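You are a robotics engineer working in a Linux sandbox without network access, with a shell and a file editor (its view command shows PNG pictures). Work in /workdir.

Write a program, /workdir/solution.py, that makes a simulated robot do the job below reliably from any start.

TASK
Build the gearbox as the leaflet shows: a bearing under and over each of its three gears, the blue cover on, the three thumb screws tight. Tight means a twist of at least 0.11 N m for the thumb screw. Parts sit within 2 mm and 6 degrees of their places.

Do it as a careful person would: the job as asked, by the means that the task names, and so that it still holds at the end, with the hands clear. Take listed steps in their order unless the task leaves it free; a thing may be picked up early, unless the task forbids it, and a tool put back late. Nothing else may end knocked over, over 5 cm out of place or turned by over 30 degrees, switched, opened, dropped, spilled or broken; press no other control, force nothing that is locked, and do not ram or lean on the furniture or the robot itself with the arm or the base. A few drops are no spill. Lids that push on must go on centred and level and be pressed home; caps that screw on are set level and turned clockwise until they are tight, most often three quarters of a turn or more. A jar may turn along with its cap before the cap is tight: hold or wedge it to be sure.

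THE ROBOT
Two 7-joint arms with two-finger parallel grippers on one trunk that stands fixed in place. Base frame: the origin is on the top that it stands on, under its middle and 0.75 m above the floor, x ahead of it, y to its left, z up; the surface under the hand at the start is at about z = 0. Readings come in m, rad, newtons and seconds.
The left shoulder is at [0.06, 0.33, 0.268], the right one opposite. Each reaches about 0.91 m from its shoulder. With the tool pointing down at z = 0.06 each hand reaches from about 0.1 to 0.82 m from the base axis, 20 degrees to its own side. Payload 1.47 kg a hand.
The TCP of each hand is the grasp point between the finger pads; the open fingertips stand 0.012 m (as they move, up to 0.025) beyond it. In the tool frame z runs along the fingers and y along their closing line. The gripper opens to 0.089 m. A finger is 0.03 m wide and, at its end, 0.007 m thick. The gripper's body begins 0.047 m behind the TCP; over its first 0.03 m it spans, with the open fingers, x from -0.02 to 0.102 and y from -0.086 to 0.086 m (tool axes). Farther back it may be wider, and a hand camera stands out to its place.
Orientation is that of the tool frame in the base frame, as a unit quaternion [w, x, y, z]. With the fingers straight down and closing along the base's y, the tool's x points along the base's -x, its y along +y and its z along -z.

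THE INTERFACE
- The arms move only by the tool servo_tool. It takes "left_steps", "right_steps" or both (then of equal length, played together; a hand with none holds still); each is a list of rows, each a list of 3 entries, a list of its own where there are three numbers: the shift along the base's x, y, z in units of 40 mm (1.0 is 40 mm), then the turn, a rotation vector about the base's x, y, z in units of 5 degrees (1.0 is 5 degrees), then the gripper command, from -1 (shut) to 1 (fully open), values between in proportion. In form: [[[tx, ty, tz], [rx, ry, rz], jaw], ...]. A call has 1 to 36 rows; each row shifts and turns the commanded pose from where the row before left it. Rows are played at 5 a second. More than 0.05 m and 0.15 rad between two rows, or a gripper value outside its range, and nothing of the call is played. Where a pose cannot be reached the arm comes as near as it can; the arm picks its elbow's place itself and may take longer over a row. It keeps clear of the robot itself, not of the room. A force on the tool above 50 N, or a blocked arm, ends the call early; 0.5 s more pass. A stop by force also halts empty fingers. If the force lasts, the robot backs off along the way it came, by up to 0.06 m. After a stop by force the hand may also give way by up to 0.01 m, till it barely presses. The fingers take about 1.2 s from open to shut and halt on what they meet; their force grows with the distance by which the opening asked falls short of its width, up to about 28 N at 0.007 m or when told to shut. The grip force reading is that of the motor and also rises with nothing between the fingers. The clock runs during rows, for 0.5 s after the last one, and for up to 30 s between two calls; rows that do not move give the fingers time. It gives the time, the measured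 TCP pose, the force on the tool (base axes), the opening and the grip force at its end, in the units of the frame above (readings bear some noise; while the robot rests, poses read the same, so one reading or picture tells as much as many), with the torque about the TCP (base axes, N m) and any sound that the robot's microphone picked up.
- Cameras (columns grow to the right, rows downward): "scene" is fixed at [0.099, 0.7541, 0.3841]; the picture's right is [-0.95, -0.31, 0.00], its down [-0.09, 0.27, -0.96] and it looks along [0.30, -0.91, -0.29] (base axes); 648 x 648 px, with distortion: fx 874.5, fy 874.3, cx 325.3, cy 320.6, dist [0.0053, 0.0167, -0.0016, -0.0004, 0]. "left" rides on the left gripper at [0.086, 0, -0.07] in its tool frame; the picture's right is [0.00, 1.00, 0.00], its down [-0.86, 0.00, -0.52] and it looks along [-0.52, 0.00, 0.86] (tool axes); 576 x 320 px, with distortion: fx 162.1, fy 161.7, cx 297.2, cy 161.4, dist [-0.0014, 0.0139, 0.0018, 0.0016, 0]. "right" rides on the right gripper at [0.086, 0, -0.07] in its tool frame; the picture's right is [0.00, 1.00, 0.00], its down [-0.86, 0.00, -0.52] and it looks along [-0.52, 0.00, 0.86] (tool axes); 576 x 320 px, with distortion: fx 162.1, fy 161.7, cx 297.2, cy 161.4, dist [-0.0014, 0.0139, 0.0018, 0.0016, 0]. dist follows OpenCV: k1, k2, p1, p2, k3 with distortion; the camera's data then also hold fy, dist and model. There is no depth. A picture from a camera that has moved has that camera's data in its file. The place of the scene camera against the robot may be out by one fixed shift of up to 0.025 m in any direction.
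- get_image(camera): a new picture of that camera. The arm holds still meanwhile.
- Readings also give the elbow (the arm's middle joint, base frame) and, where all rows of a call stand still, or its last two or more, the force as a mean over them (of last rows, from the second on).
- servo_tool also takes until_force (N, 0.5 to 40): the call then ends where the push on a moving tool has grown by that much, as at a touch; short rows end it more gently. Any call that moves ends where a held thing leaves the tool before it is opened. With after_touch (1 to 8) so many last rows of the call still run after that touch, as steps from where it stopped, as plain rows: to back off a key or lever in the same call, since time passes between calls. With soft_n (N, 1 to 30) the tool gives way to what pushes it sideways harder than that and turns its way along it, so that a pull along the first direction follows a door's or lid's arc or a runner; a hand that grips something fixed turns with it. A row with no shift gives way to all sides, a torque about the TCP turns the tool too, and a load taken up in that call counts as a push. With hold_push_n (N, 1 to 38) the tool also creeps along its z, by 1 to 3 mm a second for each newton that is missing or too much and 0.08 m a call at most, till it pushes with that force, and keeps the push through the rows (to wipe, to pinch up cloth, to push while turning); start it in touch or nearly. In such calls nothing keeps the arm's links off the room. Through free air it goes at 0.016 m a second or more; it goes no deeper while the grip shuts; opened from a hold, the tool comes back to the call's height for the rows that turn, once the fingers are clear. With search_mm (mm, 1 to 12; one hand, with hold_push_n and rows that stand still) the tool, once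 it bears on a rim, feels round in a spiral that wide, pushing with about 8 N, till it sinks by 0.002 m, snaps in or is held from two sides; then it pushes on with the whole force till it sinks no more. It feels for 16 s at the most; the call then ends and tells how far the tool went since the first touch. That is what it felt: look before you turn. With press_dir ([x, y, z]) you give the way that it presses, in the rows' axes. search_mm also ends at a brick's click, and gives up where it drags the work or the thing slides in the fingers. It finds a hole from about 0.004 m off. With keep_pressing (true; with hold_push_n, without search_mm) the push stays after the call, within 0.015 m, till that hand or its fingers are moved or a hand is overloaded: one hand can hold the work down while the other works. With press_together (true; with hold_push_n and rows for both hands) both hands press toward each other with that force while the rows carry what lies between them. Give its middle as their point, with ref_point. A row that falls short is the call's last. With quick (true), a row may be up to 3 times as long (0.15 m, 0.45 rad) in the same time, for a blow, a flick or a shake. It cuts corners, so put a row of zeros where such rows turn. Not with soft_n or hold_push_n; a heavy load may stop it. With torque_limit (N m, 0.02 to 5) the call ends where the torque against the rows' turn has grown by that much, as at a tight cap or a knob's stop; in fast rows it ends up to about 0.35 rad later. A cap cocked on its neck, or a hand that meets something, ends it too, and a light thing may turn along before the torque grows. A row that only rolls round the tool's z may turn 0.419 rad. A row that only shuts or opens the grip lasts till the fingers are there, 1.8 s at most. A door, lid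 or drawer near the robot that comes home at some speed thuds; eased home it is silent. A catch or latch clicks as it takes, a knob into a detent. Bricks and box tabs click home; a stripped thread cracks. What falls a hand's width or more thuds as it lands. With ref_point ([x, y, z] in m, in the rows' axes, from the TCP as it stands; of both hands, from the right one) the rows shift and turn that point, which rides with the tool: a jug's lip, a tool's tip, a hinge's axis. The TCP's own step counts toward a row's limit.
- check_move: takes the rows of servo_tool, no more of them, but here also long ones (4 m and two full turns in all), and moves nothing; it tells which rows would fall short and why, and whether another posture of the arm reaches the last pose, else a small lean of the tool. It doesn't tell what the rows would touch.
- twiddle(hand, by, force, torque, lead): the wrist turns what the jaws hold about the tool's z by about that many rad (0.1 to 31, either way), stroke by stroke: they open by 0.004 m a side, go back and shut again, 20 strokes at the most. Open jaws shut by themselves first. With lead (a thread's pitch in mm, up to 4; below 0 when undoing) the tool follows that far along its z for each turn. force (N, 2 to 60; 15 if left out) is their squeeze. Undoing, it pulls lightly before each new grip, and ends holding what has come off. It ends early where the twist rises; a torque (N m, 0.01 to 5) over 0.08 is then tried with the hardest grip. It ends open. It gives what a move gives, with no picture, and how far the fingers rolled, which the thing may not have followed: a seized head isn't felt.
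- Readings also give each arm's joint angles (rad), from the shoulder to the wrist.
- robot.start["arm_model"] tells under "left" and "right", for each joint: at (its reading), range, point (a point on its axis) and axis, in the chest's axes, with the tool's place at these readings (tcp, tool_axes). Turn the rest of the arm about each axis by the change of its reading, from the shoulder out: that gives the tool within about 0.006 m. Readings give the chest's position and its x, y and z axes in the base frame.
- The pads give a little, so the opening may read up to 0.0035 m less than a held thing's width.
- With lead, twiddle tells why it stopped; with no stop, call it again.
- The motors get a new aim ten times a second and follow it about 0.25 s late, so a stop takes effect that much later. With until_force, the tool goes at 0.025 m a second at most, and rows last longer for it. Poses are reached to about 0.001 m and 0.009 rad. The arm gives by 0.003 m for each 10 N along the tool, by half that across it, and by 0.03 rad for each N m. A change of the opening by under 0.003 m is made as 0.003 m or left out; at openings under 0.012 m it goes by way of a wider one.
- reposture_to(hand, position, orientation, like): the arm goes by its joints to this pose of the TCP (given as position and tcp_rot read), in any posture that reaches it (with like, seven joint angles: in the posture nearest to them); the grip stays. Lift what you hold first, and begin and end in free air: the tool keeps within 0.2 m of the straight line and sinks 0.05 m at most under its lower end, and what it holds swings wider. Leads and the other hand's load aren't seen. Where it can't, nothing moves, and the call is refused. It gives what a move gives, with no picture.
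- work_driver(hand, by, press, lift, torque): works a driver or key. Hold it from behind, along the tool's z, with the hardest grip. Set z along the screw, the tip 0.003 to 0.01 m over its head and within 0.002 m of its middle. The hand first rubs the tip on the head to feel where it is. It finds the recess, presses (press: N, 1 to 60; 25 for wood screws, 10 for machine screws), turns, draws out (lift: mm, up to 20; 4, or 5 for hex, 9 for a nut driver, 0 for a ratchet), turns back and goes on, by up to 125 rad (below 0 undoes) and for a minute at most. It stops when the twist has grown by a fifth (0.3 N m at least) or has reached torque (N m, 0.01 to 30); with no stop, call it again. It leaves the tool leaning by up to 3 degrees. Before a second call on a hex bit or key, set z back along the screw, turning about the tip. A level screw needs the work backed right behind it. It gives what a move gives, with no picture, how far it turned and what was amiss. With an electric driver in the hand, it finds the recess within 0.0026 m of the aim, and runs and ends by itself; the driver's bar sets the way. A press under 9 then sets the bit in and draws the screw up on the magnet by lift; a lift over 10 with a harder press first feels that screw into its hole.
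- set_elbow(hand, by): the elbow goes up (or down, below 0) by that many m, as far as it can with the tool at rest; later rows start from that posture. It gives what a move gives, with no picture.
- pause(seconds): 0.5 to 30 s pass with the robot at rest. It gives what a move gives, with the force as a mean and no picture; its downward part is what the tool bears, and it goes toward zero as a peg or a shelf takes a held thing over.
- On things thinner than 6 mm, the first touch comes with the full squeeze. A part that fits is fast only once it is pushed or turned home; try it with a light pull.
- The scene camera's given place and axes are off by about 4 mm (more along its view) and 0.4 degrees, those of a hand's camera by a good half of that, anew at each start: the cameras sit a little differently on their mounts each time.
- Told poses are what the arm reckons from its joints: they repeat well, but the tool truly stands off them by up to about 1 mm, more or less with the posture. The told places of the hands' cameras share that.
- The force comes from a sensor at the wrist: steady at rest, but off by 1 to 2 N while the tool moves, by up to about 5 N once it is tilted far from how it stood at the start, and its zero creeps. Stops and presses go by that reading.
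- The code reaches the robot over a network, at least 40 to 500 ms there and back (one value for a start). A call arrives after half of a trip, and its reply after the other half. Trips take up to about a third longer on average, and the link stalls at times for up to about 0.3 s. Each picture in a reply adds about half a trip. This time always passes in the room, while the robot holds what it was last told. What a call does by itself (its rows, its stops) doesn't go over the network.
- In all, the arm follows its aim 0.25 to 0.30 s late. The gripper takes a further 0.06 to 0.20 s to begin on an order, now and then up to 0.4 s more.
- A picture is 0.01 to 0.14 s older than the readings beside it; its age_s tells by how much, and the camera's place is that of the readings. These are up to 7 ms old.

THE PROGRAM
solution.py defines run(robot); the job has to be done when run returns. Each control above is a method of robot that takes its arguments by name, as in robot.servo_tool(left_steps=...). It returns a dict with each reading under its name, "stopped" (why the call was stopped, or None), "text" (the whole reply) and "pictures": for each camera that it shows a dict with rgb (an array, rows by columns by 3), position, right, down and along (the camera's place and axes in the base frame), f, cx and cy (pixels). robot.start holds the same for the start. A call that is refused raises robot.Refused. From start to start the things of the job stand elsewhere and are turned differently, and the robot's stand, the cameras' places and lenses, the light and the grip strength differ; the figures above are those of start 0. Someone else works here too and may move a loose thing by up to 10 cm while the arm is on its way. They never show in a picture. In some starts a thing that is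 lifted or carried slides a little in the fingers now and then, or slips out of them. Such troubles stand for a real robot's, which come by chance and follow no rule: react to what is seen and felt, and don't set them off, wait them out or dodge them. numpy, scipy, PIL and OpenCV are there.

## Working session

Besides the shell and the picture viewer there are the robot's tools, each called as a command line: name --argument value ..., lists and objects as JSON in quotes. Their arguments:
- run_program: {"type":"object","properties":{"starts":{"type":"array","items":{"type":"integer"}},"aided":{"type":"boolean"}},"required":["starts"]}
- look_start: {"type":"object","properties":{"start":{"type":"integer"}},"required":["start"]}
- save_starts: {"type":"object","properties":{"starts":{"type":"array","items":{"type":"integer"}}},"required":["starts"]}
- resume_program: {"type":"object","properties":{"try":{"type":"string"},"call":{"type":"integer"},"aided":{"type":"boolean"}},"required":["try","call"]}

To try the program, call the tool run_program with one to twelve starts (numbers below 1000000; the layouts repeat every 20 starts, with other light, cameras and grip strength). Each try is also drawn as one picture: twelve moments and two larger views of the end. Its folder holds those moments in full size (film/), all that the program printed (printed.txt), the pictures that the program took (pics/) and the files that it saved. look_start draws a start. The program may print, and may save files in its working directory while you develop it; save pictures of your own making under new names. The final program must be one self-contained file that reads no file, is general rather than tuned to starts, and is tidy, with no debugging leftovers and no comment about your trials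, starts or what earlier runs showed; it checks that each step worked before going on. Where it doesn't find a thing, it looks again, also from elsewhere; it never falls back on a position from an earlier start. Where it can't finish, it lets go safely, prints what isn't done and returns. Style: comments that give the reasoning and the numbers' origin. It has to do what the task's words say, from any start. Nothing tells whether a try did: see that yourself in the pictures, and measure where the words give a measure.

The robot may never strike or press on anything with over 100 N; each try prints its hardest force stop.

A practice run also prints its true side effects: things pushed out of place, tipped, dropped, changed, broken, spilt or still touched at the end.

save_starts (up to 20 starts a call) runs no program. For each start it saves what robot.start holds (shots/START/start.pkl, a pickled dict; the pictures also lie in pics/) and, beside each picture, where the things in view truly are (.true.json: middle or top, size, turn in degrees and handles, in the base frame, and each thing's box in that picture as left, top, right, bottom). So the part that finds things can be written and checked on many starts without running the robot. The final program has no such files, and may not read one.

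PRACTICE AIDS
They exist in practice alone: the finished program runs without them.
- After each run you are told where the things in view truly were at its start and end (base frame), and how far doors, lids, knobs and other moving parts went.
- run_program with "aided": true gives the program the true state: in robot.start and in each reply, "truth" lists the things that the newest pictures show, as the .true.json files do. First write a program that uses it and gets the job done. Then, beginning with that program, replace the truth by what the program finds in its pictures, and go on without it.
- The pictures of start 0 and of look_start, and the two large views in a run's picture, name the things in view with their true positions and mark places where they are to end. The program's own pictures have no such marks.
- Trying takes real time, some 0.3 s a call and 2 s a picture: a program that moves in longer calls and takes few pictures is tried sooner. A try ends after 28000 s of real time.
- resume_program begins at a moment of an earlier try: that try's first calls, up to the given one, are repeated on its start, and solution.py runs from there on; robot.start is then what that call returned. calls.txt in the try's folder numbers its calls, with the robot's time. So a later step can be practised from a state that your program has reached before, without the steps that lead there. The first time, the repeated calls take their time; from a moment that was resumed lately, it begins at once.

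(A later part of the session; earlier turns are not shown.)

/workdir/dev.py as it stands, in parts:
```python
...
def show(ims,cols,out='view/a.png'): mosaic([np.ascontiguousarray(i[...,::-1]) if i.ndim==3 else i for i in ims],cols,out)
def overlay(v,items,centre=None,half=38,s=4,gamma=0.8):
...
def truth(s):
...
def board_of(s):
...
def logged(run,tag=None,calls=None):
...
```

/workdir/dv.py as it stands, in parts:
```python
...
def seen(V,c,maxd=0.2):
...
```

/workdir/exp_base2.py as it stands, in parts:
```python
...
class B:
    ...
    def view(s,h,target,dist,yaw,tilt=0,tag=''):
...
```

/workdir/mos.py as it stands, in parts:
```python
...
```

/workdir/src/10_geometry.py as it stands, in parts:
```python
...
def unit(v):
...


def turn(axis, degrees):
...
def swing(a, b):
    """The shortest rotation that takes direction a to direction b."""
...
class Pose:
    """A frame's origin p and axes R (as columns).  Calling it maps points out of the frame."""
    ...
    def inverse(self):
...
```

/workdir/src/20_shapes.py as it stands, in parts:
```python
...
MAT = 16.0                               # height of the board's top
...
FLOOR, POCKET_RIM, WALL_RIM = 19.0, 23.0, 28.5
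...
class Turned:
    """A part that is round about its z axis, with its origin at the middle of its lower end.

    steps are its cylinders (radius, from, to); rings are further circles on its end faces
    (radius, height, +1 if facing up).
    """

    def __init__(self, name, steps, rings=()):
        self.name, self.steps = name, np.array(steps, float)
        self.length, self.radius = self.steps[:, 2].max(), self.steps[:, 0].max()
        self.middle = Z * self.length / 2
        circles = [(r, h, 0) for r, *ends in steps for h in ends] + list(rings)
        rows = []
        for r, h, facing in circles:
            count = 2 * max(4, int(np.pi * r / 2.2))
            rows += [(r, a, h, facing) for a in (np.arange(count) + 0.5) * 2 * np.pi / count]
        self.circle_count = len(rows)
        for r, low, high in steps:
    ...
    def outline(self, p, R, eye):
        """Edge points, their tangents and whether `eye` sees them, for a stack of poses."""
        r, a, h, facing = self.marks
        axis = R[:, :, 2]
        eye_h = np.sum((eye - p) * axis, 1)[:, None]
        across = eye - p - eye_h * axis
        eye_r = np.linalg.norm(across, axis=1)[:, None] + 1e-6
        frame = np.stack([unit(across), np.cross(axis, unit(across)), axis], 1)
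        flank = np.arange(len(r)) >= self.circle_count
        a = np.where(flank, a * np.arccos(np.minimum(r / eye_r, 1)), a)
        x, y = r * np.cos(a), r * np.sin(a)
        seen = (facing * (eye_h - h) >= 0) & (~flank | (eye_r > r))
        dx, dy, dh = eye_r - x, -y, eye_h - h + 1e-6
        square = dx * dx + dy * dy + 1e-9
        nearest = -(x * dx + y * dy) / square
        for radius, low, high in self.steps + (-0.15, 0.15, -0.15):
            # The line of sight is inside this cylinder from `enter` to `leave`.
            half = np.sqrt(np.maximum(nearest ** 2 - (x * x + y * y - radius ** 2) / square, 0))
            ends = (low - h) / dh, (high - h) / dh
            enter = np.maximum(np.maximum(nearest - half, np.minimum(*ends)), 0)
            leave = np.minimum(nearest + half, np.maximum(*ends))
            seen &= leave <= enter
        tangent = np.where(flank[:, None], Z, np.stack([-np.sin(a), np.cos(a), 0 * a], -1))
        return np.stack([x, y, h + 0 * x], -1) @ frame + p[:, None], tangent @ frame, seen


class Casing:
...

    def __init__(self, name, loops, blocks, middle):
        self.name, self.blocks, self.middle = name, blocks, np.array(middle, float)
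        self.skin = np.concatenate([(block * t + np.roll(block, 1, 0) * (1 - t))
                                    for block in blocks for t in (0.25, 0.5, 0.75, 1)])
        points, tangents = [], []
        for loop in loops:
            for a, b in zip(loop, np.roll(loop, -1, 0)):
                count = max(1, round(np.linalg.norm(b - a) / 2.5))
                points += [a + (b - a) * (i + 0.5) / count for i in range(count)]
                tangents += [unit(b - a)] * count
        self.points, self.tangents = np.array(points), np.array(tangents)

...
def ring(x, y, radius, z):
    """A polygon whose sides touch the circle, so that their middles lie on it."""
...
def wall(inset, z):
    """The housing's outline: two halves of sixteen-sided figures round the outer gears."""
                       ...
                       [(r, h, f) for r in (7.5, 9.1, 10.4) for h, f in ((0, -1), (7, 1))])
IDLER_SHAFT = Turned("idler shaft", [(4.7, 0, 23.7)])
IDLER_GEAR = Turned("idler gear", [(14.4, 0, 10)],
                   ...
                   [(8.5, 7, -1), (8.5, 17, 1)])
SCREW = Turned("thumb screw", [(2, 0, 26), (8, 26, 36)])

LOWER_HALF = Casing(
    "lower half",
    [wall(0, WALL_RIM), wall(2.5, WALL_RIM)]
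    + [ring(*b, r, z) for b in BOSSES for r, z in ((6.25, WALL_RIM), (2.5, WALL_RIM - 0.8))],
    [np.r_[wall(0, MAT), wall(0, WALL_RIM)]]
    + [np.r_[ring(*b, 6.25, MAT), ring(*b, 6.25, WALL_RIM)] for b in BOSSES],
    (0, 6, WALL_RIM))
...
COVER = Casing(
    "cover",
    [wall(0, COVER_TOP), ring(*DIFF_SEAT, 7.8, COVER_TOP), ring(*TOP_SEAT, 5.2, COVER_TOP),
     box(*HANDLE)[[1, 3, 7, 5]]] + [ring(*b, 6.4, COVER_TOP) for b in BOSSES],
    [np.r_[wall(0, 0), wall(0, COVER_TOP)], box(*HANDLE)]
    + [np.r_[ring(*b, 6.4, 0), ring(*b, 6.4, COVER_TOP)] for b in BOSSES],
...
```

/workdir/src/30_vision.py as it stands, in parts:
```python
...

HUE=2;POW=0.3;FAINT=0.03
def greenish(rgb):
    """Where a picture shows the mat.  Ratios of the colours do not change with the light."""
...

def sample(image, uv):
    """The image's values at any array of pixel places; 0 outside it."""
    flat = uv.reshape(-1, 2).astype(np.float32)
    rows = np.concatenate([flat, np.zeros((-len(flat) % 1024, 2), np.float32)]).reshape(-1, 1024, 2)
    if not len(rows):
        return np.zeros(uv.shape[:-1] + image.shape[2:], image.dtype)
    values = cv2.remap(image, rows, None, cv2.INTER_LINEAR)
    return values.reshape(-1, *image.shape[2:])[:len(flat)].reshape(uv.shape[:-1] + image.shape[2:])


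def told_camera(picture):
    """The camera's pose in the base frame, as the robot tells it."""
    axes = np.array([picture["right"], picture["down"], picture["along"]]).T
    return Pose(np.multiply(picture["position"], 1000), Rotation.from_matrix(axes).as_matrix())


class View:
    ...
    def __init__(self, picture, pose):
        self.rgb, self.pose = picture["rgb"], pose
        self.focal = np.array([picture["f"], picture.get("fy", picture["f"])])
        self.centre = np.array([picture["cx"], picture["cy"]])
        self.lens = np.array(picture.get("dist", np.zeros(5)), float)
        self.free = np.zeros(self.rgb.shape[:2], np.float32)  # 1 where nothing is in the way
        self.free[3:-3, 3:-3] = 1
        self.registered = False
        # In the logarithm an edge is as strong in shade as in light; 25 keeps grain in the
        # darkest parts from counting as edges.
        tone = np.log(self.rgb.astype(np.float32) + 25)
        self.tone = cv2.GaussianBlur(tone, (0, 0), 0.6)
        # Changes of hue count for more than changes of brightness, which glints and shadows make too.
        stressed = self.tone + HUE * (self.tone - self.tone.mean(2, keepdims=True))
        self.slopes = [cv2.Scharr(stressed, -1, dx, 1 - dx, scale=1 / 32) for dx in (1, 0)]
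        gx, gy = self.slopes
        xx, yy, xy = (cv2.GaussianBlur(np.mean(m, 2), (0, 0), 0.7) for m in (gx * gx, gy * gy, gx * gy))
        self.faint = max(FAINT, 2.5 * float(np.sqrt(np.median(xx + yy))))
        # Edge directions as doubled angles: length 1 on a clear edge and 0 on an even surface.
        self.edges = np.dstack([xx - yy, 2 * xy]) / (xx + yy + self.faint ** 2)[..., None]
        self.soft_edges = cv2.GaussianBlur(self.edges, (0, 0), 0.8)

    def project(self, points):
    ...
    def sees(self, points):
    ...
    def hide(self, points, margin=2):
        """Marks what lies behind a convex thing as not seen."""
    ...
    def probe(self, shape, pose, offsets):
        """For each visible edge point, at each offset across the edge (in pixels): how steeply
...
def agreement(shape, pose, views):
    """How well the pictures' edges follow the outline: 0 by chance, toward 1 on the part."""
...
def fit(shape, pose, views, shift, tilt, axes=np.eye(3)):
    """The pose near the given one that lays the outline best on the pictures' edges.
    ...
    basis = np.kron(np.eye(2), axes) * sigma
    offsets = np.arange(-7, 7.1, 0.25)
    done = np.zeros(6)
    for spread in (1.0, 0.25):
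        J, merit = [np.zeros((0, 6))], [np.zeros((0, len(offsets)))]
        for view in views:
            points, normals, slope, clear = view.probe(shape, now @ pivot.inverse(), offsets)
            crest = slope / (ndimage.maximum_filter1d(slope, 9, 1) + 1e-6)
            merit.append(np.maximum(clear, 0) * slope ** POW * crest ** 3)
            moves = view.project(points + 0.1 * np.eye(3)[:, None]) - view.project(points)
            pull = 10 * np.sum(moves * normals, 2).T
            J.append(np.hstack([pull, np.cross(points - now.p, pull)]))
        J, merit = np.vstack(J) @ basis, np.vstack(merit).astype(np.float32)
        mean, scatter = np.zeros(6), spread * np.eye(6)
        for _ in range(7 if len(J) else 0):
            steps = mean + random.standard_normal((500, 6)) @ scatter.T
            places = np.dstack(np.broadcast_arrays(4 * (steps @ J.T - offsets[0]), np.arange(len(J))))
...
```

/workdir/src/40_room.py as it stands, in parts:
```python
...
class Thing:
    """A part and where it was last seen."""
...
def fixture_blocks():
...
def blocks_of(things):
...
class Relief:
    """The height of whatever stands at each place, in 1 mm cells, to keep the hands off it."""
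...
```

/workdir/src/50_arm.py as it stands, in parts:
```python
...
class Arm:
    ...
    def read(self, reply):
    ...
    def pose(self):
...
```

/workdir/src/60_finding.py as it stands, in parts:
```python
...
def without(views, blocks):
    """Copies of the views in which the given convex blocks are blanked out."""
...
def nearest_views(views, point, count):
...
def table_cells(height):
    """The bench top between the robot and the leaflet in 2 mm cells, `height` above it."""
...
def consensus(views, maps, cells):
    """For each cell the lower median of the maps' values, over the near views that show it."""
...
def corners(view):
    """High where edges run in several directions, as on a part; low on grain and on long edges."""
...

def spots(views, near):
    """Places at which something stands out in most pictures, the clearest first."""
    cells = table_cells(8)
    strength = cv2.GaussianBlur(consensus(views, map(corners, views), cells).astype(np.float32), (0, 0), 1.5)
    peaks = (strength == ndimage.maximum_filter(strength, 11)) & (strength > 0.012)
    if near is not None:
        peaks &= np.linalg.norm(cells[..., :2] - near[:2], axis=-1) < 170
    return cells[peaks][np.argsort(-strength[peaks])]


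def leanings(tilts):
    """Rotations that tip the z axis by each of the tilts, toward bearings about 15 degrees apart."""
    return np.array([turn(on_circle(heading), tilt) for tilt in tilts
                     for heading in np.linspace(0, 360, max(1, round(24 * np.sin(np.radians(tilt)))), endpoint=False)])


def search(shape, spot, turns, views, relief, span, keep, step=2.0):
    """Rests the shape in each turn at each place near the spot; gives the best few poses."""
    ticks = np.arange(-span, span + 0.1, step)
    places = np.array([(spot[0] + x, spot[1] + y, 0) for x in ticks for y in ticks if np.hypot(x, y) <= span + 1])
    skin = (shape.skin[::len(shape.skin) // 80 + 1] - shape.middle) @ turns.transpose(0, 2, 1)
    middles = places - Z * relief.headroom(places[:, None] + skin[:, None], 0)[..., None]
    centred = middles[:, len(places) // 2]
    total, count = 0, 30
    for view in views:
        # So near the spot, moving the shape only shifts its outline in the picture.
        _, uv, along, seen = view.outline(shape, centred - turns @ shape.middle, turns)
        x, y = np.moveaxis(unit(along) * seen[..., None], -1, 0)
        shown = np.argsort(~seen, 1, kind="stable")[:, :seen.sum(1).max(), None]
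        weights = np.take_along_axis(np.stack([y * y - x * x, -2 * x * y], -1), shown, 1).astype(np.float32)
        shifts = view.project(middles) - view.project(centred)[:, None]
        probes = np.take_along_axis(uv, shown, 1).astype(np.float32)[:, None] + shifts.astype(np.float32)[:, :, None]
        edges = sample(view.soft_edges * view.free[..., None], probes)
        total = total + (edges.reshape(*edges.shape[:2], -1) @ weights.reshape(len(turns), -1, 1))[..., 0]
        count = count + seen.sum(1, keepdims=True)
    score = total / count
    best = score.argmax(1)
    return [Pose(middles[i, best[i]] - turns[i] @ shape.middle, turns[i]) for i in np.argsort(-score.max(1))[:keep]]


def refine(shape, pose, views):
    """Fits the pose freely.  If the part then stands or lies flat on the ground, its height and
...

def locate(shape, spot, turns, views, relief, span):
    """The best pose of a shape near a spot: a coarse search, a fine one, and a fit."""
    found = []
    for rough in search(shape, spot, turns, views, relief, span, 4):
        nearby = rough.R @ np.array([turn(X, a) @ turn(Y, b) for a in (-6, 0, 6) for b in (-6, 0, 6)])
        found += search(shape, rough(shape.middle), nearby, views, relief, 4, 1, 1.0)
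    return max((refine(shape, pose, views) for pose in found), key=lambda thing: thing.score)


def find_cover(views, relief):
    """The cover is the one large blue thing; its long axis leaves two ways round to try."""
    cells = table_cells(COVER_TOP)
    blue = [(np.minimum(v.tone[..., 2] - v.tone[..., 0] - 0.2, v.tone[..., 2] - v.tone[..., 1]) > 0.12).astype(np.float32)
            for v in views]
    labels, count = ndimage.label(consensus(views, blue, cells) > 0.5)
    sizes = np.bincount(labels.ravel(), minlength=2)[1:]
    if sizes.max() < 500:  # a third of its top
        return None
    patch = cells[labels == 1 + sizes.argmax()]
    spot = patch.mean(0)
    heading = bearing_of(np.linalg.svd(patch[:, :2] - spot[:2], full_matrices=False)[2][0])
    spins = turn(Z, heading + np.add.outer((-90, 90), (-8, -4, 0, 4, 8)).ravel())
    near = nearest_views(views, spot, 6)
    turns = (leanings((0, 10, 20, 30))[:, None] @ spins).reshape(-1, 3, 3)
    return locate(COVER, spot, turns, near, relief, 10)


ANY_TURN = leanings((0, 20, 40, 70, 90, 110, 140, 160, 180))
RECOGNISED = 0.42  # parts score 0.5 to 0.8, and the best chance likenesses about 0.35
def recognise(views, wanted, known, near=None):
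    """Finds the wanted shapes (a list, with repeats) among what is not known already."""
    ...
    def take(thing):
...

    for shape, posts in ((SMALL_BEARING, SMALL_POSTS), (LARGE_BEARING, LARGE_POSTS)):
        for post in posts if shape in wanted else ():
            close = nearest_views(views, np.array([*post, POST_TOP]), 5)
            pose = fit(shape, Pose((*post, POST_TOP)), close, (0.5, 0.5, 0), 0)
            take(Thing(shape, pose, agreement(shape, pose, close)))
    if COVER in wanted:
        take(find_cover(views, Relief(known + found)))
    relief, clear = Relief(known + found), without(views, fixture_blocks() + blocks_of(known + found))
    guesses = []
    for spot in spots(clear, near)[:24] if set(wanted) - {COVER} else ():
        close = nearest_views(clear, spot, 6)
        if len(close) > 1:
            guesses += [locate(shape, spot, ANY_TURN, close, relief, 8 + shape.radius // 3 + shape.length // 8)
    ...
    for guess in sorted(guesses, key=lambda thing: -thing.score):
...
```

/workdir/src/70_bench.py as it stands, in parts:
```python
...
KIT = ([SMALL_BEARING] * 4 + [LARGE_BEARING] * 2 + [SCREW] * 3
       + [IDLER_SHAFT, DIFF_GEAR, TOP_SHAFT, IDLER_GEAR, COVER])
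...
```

View /workdir/view/a.png

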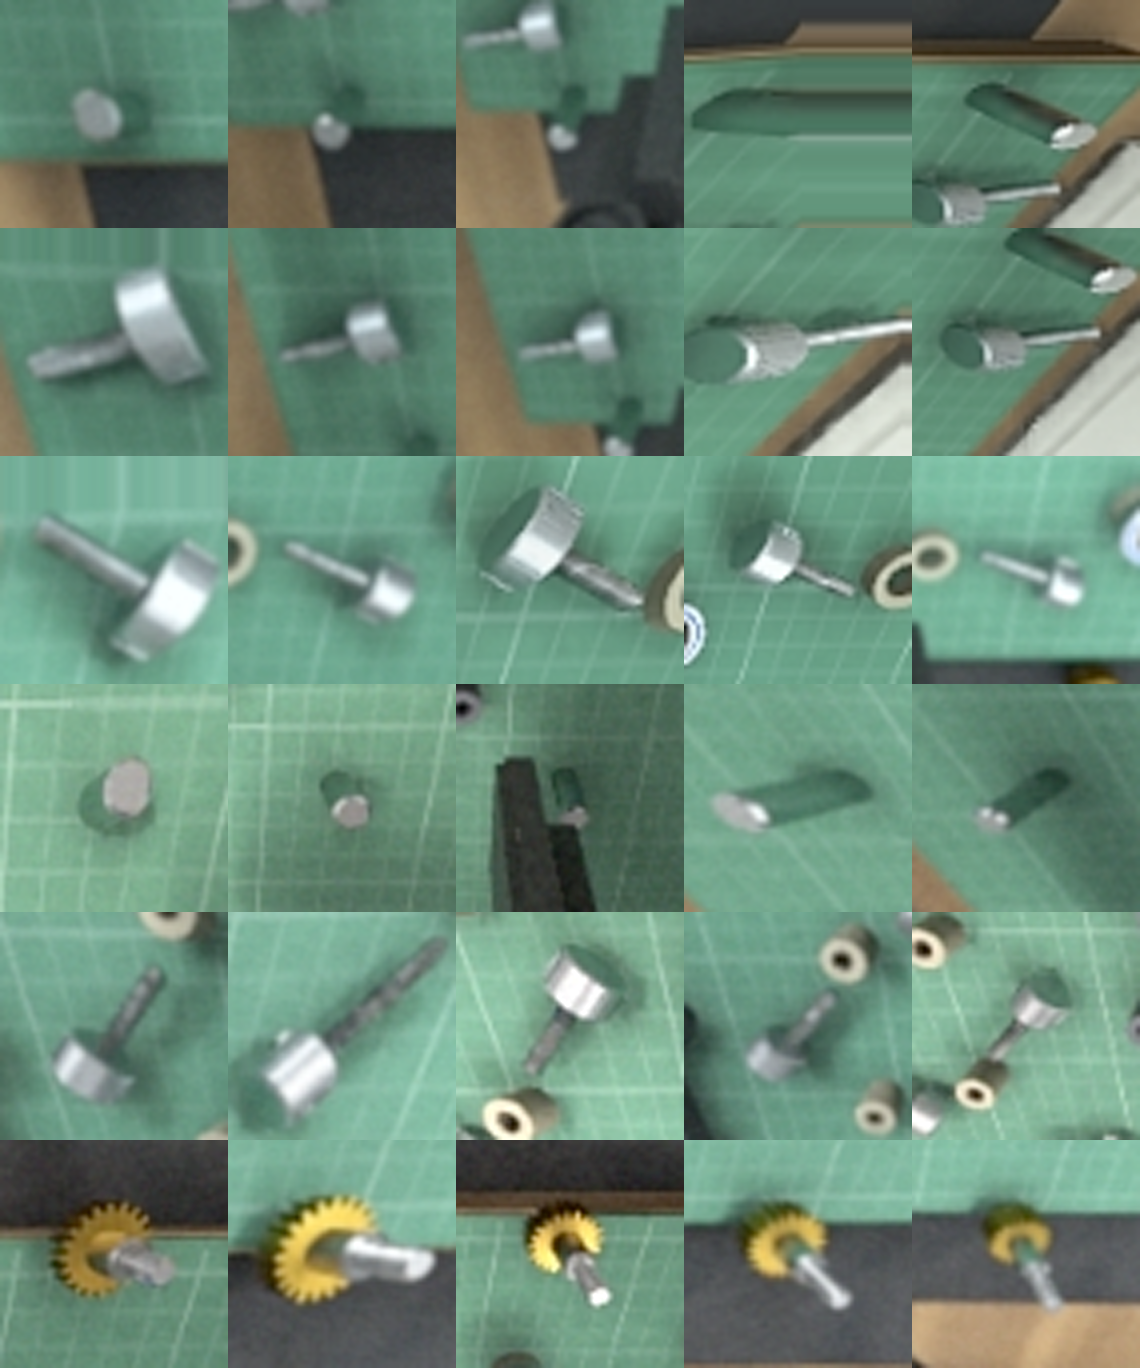

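```bash
cd /workdir && python3 - <<'E'
import re
s=open('src/60_finding.py').read()
a=s.index('def spots('); b=s.index('def leanings(')
s=s[:a]+'''def spots(views, near, count):
    """Places at which something stands out in most pictures, the clearest first."""
    maps, found = [corners(view) for view in views], []
    for height in (7, 23):  # most parts lie low, but of a polished shaft only the top shows
        cells = table_cells(height)
        strength = cv2.GaussianBlur(consensus(views, maps, cells).astype(np.float32), (0, 0), 1.5)
        peaks = (strength == ndimage.maximum_filter(strength, 11)) & (strength > 0.012)
        if near is not None:
            peaks &= np.linalg.norm(cells[..., :2] - near[:2], axis=-1) < 170
        found += zip(strength[peaks], cells[peaks])
    places = []
    for _, place in sorted(found, key=lambda f: -f[0]):
        if all(np.linalg.norm((place - other)[:2]) > 8 for other in places):
            places.append(place)
    return places[:count]


'''+s[b:]
s=s.replace('''    """Rests the shape in each turn at each place near the spot; gives the best few poses."""''','''    """Rests the shape in each turn at each place near the spot; gives the best few."""''')
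s=s.replace('''    return [Pose(middles[i, best[i]] - turns[i] @ shape.middle, turns[i]) for i in np.argsort(-score.max(1))[:keep]]''','''    return [Thing(shape, Pose(middles[i, best[i]] - turns[i] @ shape.middle, turns[i]), score[i, best[i]])
            for i in np.argsort(-score.max(1))[:keep]]''')
a=s.index('def locate('); b=s.index('def find_cover(')
s=s[:a]+'''def best_of(things, count):
    return sorted(things, key=lambda thing: -thing.score)[:count]


NUDGES = np.array([turn(X, a) @ turn(Y, b) for a in (-6, 0, 6) for b in (-6, 0, 6)])


def rough_places(shape, spot, turns, views, relief, span):
    """A coarse search, and a fine one round each of its best results."""
    return best_of([search(shape, rough.middle, rough.pose.R @ NUDGES, views, relief, 4, 1, 1.0)[0]
                    for rough in search(shape, spot, turns, views, relief, span, 4)], 4)


def locate(shape, spot, turns, views, relief, span):
    return best_of([refine(shape, rough.pose, views)
                    for rough in rough_places(shape, spot, turns, views, relief, span)], 1)[0]


'''+s[b:]
a=s.index('    relief, clear = Relief(known + found), without')
s=s[:a]+'''    # Clear cases first: once they are blanked out, the faint ones have less to compete with.
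    for least in (0.6, 0.5, RECOGNISED):
        shapes = [shape for shape in dict.fromkeys(wanted) if shape is not COVER]
        if not shapes:
            break
        relief, clear = Relief(known + found), without(views, fixture_blocks() + blocks_of(known + found))
        places = [(spot, nearest_views(clear, spot, 6)) for spot in spots(clear, near, 16)]
        guesses = []
        for shape in shapes:
            span = 8 + shape.radius // 3 + shape.length // 8
            rough = [rough_places(shape, spot, ANY_TURN, close, relief, span)[0]
                     for spot, close in places if len(close) > 1]
            guesses += [refine(shape, guess.pose, nearest_views(clear, guess.middle, 6))
                        for guess in best_of(rough, 2 + 2 * wanted.count(shape))]
        for guess in best_of(guesses, None):
            # What a better guess has explained no longer counts for this one.
            close = without(nearest_views(clear, guess.middle, 6), blocks_of(found))
            if guess.score > least and np.mean([v.sees(guess.pose(guess.shape.skin)) for v in close] or 0) > 0.4:
                take(guess)
    return found
'''
open('src/60_finding.py','w').write(s)
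s=open('src/30_vision.py').read()
s=s.replace('HUE=2;POW=0.3;FAINT=0.03\n','').replace('HUE *','2 *').replace('max(FAINT,','max(0.03,').replace('slope ** POW','slope ** 0.3')
open('src/30_vision.py','w').write(s)
E
cat > /workdir/ev_rec.py <<'E'
import sys
exec(open('/workdir/dev.py').read())
import cProfile,pstats
NAME={'gearbox cover':'cover'}
for run in sys.argv[1:]:
    s=int(run.split('start')[1]); B=board_of(s)
    V=logged(run,calls=range(0,84)); S=[v for v in V if v.opening<16 and v.pose.p[2]<260]; del V
    for v in S:
        for sg in (-1,1): v.hide(np.r_[ring(60,330*sg,70,0),ring(60,330*sg,70,120)]-B)
    t0=time.time(); pr=cProfile.Profile(); pr.enable()
    F=recognise(S,KIT,[Thing(LOWER_HALF,Pose())]); pr.disable()
    print(run,len(S),'time %.0f'%(time.time()-t0),len(F))
    T=truth(s)
    for t in F:
        if 'bearing' in t.shape.name: continue
        d=[np.linalg.norm((np.array(u['centre'])*1e3-B-t.middle)[:2]) for u in T if NAME.get(u['name'],u['name'])==t.shape.name]
        print('   ',t.shape.name,t.middle+B,t.pose.axis,'%.2f'%t.score,'err %.1f'%min(d+[999]))
    if os.environ.get('PROF'): pstats.Stats(pr).sort_stats('cumtime').print_stats(14)
E
PROF=1 python3 ev_rec.py 010_start0 | cut -c1-150 | grep -v '^$'
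```

```text
010_start0 22 time 40 14
    cover [ 413.63 -188.78   33.5 ] [-0. -0.  1.] 0.78 err 29.7
    differential gear [ 187.71 -126.08   17.46] [-0.36  0.01  0.93] 0.85 err 0.3
    idler gear [176.    88.78   5.  ] [0. 0. 1.] 0.72 err 0.2
    top shaft [258.07 206.88  21.8 ] [-0.  0.  1.] 0.71 err 0.1
    idler shaft [446.01 172.85  27.85] [-0.  0.  1.] 0.67 err 0.1
    thumb screw [461.24 137.42  23.94] [-0.97 -0.22 -0.  ] 0.55 err 0.5
    thumb screw [465.71  49.96  23.94] [ 0.38 -0.93 -0.  ] 0.51 err 1.2
    thumb screw [302.72 133.99  23.94] [-0.9   0.43 -0.  ] 0.49 err 0.7
         2920543 function calls (2920541 primitive calls) in 39.634 seconds
   Ordered by: cumulative time
   List reduced from 251 to 14 due to restriction <14>
   ncalls  tottime  percall  cumtime  percall filename:lineno(function)
        1    0.002    0.002   39.758   39.758 /workdir/src/60_finding.py:150(recognise)
      113    0.046    0.000   34.635    0.307 /workdir/src/60_finding.py:117(rough_places)
      565   19.891    0.035   34.583    0.061 /workdir/src/60_finding.py:68(search)
    17326    1.503    0.000    9.573    0.001 /workdir/src/30_vision.py:10(sample)
    17326    6.792    0.000    6.792    0.000 {remap}
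     4637    0.068    0.000    3.082    0.001 /workdir/src/30_vision.py:138(outline)
       68    0.457    0.007    2.644    0.039 /workdir/src/30_vision.py:165(fit)
       40    0.002    0.000    2.596    0.065 /workdir/src/60_finding.py:93(refine)
      565    1.459    0.003    2.554    0.005 /workdir/src/40_room.py:51(headroom)
    27442    2.169    0.000    2.521    0.000 /workdir/src/30_vision.py:51(project)
     4439    1.487    0.000    1.935    0.000 /workdir/src/20_shapes.py:53(outline)
        1    0.005    0.005    1.611    1.611 /workdir/src/60_finding.py:128(find_cover)
        3    0.002    0.001    1.610    0.537 /workdir/src/60_finding.py:45(spots)
        1    0.000    0.000    1.477    1.477 /workdir/src/60_finding.py:123(locate)
```

```bash
cd /workdir && python3 - <<'E'
s=open('src/60_finding.py').read()
a=s.index('        x, y = np.moveaxis(unit(along)'); b=s.index('        count = count + seen.sum')
s=s[:a]+'''        shown = np.argsort(~seen, 1, kind="stable")[:, :seen.sum(1).max()]
        uv, along = (np.take_along_axis(as_complex(m), shown, 1) for m in (uv, unit(along) * seen[..., None]))
        shifts = as_complex(view.project(middles) - view.project(centred)[:, None])
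        edges = sample(as_pairs(view.edges * view.free), as_pairs(uv[:, None] + shifts[:, :, None]))
        total = total - (as_complex(edges) @ np.conj(along * along)[..., None])[..., 0].real
'''+s[b:]
open('src/60_finding.py','w').write(s)
s=open('src/30_vision.py').read()
s=s.replace('''        self.edges = np.dstack([xx - yy, 2 * xy]) / (xx + yy + self.faint ** 2)[..., None]
        self.soft_edges = cv2.GaussianBlur(self.edges, (0, 0), 0.8)
''','''        edges = np.dstack([xx - yy, 2 * xy]) / (xx + yy + self.faint ** 2)[..., None]
        self.edges = as_complex(cv2.GaussianBlur(edges, (0, 0), 0.8))
''')
a=s.index('def sample('); b=s.index('def told_camera')
s=s[:a]+'''def as_complex(pairs):
    return np.ascontiguousarray(pairs, np.float32).view(np.complex64)[..., 0]


def as_pairs(numbers):
    return numbers[..., None].view(np.float32)


def sample(image, uv):
    """The image's values at any array of pixel places; 0 outside it."""
    count = uv.size // 2
    rows = np.zeros((count // 1024 + 1, 1024, 2), np.float32)  # remap takes 32767 a side at most
    rows.reshape(-1, 2)[:count] = uv.reshape(-1, 2)
    values = cv2.remap(image, rows, None, cv2.INTER_LINEAR)
    return values.reshape(-1, *image.shape[2:])[:count].reshape(uv.shape[:-1] + image.shape[2:])


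'''+s[b:]
open('src/30_vision.py','w').write(s)
E
grep -n "edges" src/*.py | head -20; PROF=1 python3 ev_rec.py 010_start0 | cut -c1-150 | grep -v '^$'; python3 ev_rec.py 011_start1 011_start2
```

```text
src/20_shapes.py:80:    """A half of the housing: loops of edges that face up, and the convex blocks it is made of."""
src/30_vision.py:45:        # darkest parts from counting as edges.
src/30_vision.py:55:        edges = np.dstack([xx - yy, 2 * xy]) / (xx + yy + self.faint ** 2)[..., None]
src/30_vision.py:56:        self.edges = as_complex(cv2.GaussianBlur(edges, (0, 0), 0.8))
src/30_vision.py:167:    """How well the pictures' edges follow the outline: 0 by chance, toward 1 on the part."""
src/30_vision.py:173:    """The pose near the given one that lays the outline best on the pictures' edges.
src/60_finding.py:39:    """High where edges run in several directions, as on a part; low on grain and on long edges."""
src/60_finding.py:82:        edges = sample(as_pairs(view.edges * view.free), as_pairs(uv[:, None] + shifts[:, :, None]))
src/60_finding.py:83:        total = total - (as_complex(edges) @ np.conj(along * along)[..., None])[..., 0].real
010_start0 22 time 32 14
    cover [ 413.63 -188.78   33.5 ] [-0. -0.  1.] 0.78 err 29.7
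    differential gear [ 187.71 -126.08   17.46] [-0.36  0.01  0.93] 0.85 err 0.3
    idler gear [176.    88.78   5.  ] [0. 0. 1.] 0.72 err 0.2
    top shaft [258.07 206.88  21.8 ] [-0.  0.  1.] 0.71 err 0.1
    idler shaft [446.01 172.85  27.85] [-0.  0.  1.] 0.67 err 0.1
    thumb screw [461.24 137.42  23.94] [-0.97 -0.22 -0.  ] 0.55 err 0.5
    thumb screw [465.71  49.96  23.94] [ 0.38 -0.93 -0.  ] 0.51 err 1.2
    thumb screw [302.72 133.99  23.94] [-0.9   0.43 -0.  ] 0.49 err 0.7
         2751288 function calls (2751286 primitive calls) in 31.619 seconds
   Ordered by: cumulative time
   List reduced from 256 to 14 due to restriction <14>
   ncalls  tottime  percall  cumtime  percall filename:lineno(function)
        1    0.002    0.002   31.774   31.774 /workdir/src/60_finding.py:148(recognise)
      113    0.025    0.000   25.442    0.225 /workdir/src/60_finding.py:115(rough_places)
      565    5.757    0.010   25.412    0.045 /workdir/src/60_finding.py:68(search)
    17326    1.414    0.000   13.378    0.001 /workdir/src/30_vision.py:18(sample)
    17326   11.494    0.001   11.494    0.001 {remap}
     4637    0.091    0.000    4.035    0.001 /workdir/src/30_vision.py:145(outline)
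    27442    2.803    0.000    3.273    0.000 /workdir/src/30_vision.py:58(project)
       68    0.518    0.008    3.226    0.047 /workdir/src/30_vision.py:172(fit)
      565    1.752    0.003    3.178    0.006 /workdir/src/40_room.py:51(headroom)
       40    0.002    0.000    3.176    0.079 /workdir/src/60_finding.py:91(refine)
     4439    1.940    0.000    2.528    0.001 /workdir/src/20_shapes.py:53(outline)
        3    0.003    0.001    2.047    0.682 /workdir/src/60_finding.py:45(spots)
    44838    1.608    0.000    1.608    0.000 {method 'reduce' of 'numpy.ufunc' objects}
        1    0.006    0.006    1.438    1.438 /workdir/src/60_finding.py:126(find_cover)
011_start1 22 time 28 14
    cover [421.96 -88.85  33.5 ] [-0.  0.  1.] 0.80 err 0.2
    differential gear [268.12 328.    32.35] [-0.  0.  1.] 0.87 err 0.1
    idler gear [217.73 190.22  21.  ] [ 0. -0.  1.] 0.76 err 0.3
    top shaft [351.03 357.63  21.8 ] [0. 0. 1.] 0.73 err 0.4
    idler shaft [216.82  66.12  27.85] [0. 0. 1.] 0.65 err 0.2
    thumb screw [131.13 257.25   7.94] [ 0.84 -0.55  0.  ] 0.50 err 0.9
    thumb screw [454.16 273.64  23.93] [-0.11 -0.99  0.  ] 0.46 err 2.3
    thumb screw [457.19 194.18  23.93] [ 0.42  0.91 -0.  ] 0.44 err 0.8
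011_start2 22 time 31 13
    cover [ 419.74 -289.96   33.5 ] [-0.  0.  1.] 0.77 err 0.3
    differential gear [367.84 215.93  16.35] [-0. -0.  1.] 0.87 err 0.2
    idler gear [309.08  84.91  21.  ] [0. 0. 1.] 0.82 err 0.1
    top shaft [266.11 183.09  37.8 ] [-0. -0.  1.] 0.63 err 0.1
    idler shaft [ 420.9  -142.07   27.85] [-0.  0.  1.] 0.63 err 0.1
    thumb screw [ 274.  -105.1   24. ] [0.7  0.71 0.  ] 0.45 err 2.2
    thumb screw [ 221.17 -134.74   24.  ] [ 0.79 -0.61  0.  ] 0.43 err 0.3
```

```bash
cd /workdir && cat > /tmp/a.py <<'E'
exec(open('/workdir/dev.py').read())
data=[]
for run,s,L in (('010_start0',0,[((461.2,137.4,24),(-.97,-.22)),((465.7,50,24),(.38,-.93)),((302.7,134,24),(-.9,.43))]),
                ('011_start1',1,[((131.1,257.2,8),(.84,-.55)),((454.1,273.6,24),(-.11,-.99)),((457.2,194.2,24),(.42,.91))]),
                ('011_start2',2,[((274,-105.1,24),(.7,.71)),((221.2,-134.7,24),(.79,-.61)),((282.6,-162.3,24),(.99,-.17))])):
    V=logged(run,calls=range(84)); S=[v for v in V if v.opening<16 and v.pose.p[2]<260]; B=board_of(s); del V
    for p,a in L:
        p=np.array(p)-B; R=swing(Z,np.array([*a,0])); pose=Pose(p-R@SCREW.middle,R)
        N=without(nearest_views(S,p,6),fixture_blocks())
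        for v in N: v.tone=None; v.edges=None
        data.append((pose,N))
    del S
for steps in ([(2,0,26),(8,26,36)],[(2,0,26),(7.6,26,36)],[(2,0,26),(8.3,26,36)],[(1.7,0,26),(8,26,36)],[(2.3,0,26),(8,26,36)],[(2,0,25),(8,25,35)],[(2,0,27),(8,27,37)],[(2,0,26),(8,26,35)],[(2,0,26),(8,26,34)],[(2,0,27),(8,27,35)]):
    sh=Turned('s',steps); sc=[]
    for pose,N in data:
        q=fit(sh,pose,N,(1.5,1.5,0),(0,0,4)); sc.append(agreement(sh,q,N))
    print(steps,np.array(sc),'%.3f'%np.mean(sc))
# per feature
acc={}
ims=[]
for pose,N in data:
    q=fit(SCREW,pose,N,(1.5,1.5,0),(0,0,4))
    for v in N:
        pts,_,sl,cl=v.probe(SCREW,q,[0]); l=q.inverse()(pts); r=np.hypot(l[:,0],l[:,1]).round(); h=l[:,2].round(1)
        for ri,hi,c in zip(r,h,cl[:,0]): acc.setdefault((ri,hi if hi in(0,26,36) else -1),[]).append(c)
    ims+=[overlay(v,[(SCREW,q)],half=26,s=4) for v in N[:2]]
for k,v in acc.items(): print(k,len(v),'%.2f'%np.mean(v))
show(ims,6)
E
python3 /tmp/a.py
```

```text
[(2, 0, 26), (8, 26, 36)] [0.55 0.51 0.49 0.53 0.46 0.42 0.45 0.43 0.42] 0.475
[(2, 0, 26), (7.6, 26, 36)] [0.54 0.51 0.48 0.53 0.46 0.42 0.45 0.45 0.41] 0.470
[(2, 0, 26), (8.3, 26, 36)] [0.56 0.5  0.49 0.53 0.47 0.43 0.44 0.42 0.41] 0.472
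[(1.7, 0, 26), (8, 26, 36)] [0.53 0.49 0.48 0.51 0.44 0.41 0.43 0.42 0.4 ] 0.459
[(2.3, 0, 26), (8, 26, 36)] [0.54 0.5  0.48 0.53 0.46 0.42 0.45 0.42 0.41] 0.469
[(2, 0, 25), (8, 25, 35)] [0.55 0.51 0.49 0.52 0.45 0.43 0.45 0.42 0.42] 0.473
[(2, 0, 27), (8, 27, 37)] [0.53 0.48 0.48 0.54 0.46 0.42 0.44 0.41 0.41] 0.463
[(2, 0, 26), (8, 26, 35)] [0.53 0.46 0.45 0.5  0.43 0.4  0.39 0.4  0.35] 0.435
[(2, 0, 26), (8, 26, 34)] [0.49 0.41 0.4  0.45 0.35 0.36 0.33 0.33 0.34] 0.386
[(2, 0, 27), (8, 27, 35)] [0.46 0.39 0.41 0.46 0.4  0.37 0.34 0.28 0.29] 0.380
(np.float64(2.0), np.float64(0.0)) 247 0.38
(np.float64(8.0), np.float64(26.0)) 770 0.42
(np.float64(8.0), np.float64(36.0)) 910 0.37
(np.float64(2.0), -1) 972 0.67
(np.float64(8.0), -1) 404 0.47
(np.float64(2.0), np.float64(26.0)) 85 0.15
```

View /workdir/view/a.png

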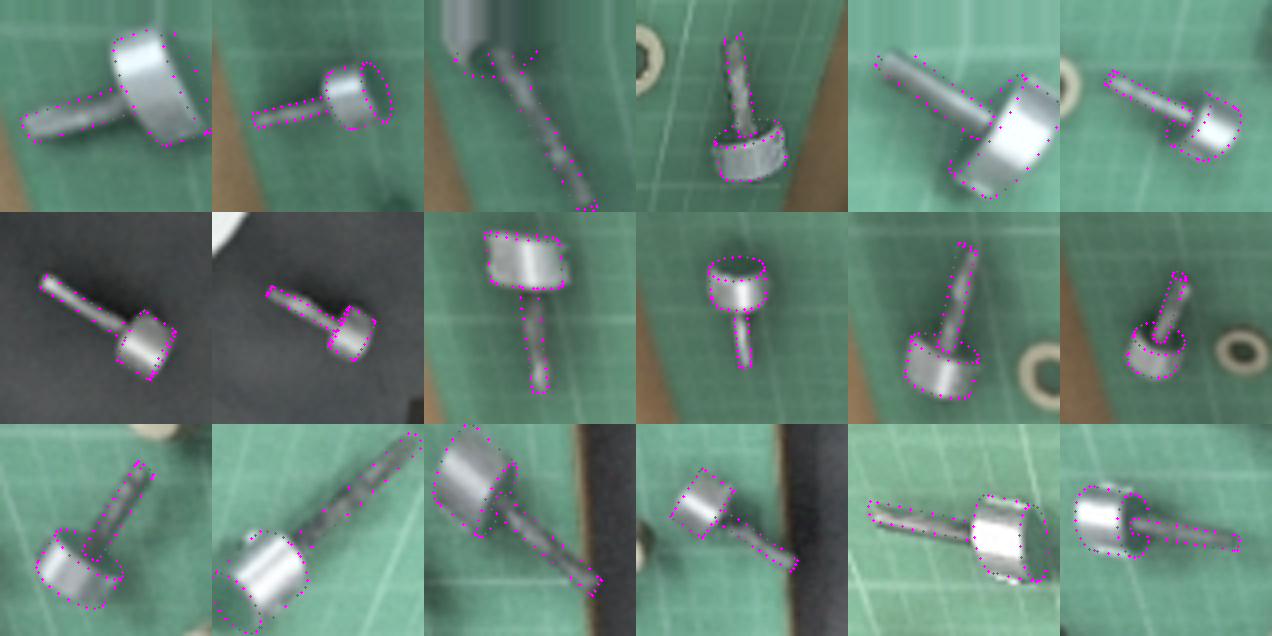

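```bash
cd /workdir && python3 - <<'E'
s=open('src/20_shapes.py').read()
s=s.replace('''    (radius, height, +1 if facing up).
    """

    def __init__(self, name, steps, rings=()):
        self.name, self.steps = name, np.array(steps, float)
''','''    (radius, height, +1 if facing up).  A polished part's underside mirrors the ground, so
    that no edge shows there.
    """

    def __init__(self, name, steps, rings=(), polished=False):
        self.name, self.steps, self.polished = name, np.array(steps, float), polished
        self.reversible = len(steps) == 1
''')
s=s.replace('''        dx, dy, dh = eye_r - x''','''        if self.polished:
            seen &= flank | (x * frame[:, 0, 2:] + y * frame[:, 1, 2:] > -0.2 * r)
        dx, dy, dh = eye_r - x''')
s=s.replace('[(4.7, 0, 23.7)])','[(4.7, 0, 23.7)], polished=True)').replace('[(2, 0, 26), (8, 26, 36)])','[(2, 0, 26), (8, 26, 36)], polished=True)')
s=s.replace('''    def __init__(self, name, loops, blocks, middle):
''','''    reversible = False

    def __init__(self, name, loops, blocks, middle):
''')
# hollow lower half
s=s.replace('''    [np.r_[wall(0, MAT), wall(0, WALL_RIM)]]
    + [np.r_[ring(*b, 6.25, MAT)''','''    [np.r_[wall(0, MAT), wall(0, POCKET_RIM)]]
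    + [np.concatenate([wall(inset, z)[[i - 1, i]] for inset in (0, 2.5) for z in (MAT, WALL_RIM)])
       for i in range(18)]
    + [np.r_[ring(*b, 6.25, MAT)''')
open('src/20_shapes.py','w').write(s)
E
python3 ev_rec.py 011_start1 011_start2 | grep -v "cover\|gear\|top"
```

```text
011_start1 22 time 25 14
    idler shaft [216.82  66.12  27.85] [0. 0. 1.] 0.65 err 0.2
    thumb screw [131.22 257.24   8.  ] [ 0.84 -0.55  0.  ] 0.51 err 0.8
    thumb screw [457.02 194.16  23.93] [0.44 0.9  0.  ] 0.49 err 0.8
    thumb screw [454.08 273.32  24.  ] [-0.11 -0.99  0.  ] 0.48 err 2.1
011_start2 22 time 28 14
    idler shaft [ 420.9  -142.07   27.85] [-0.  0.  1.] 0.63 err 0.1
    thumb screw [ 221.11 -134.72   24.  ] [ 0.79 -0.61 -0.  ] 0.48 err 0.3
    thumb screw [ 282.51 -162.31   23.93] [ 0.98 -0.17  0.  ] 0.48 err 1.8
    thumb screw [ 274.01 -105.09   24.  ] [0.7  0.71 0.  ] 0.46 err 2.2
```

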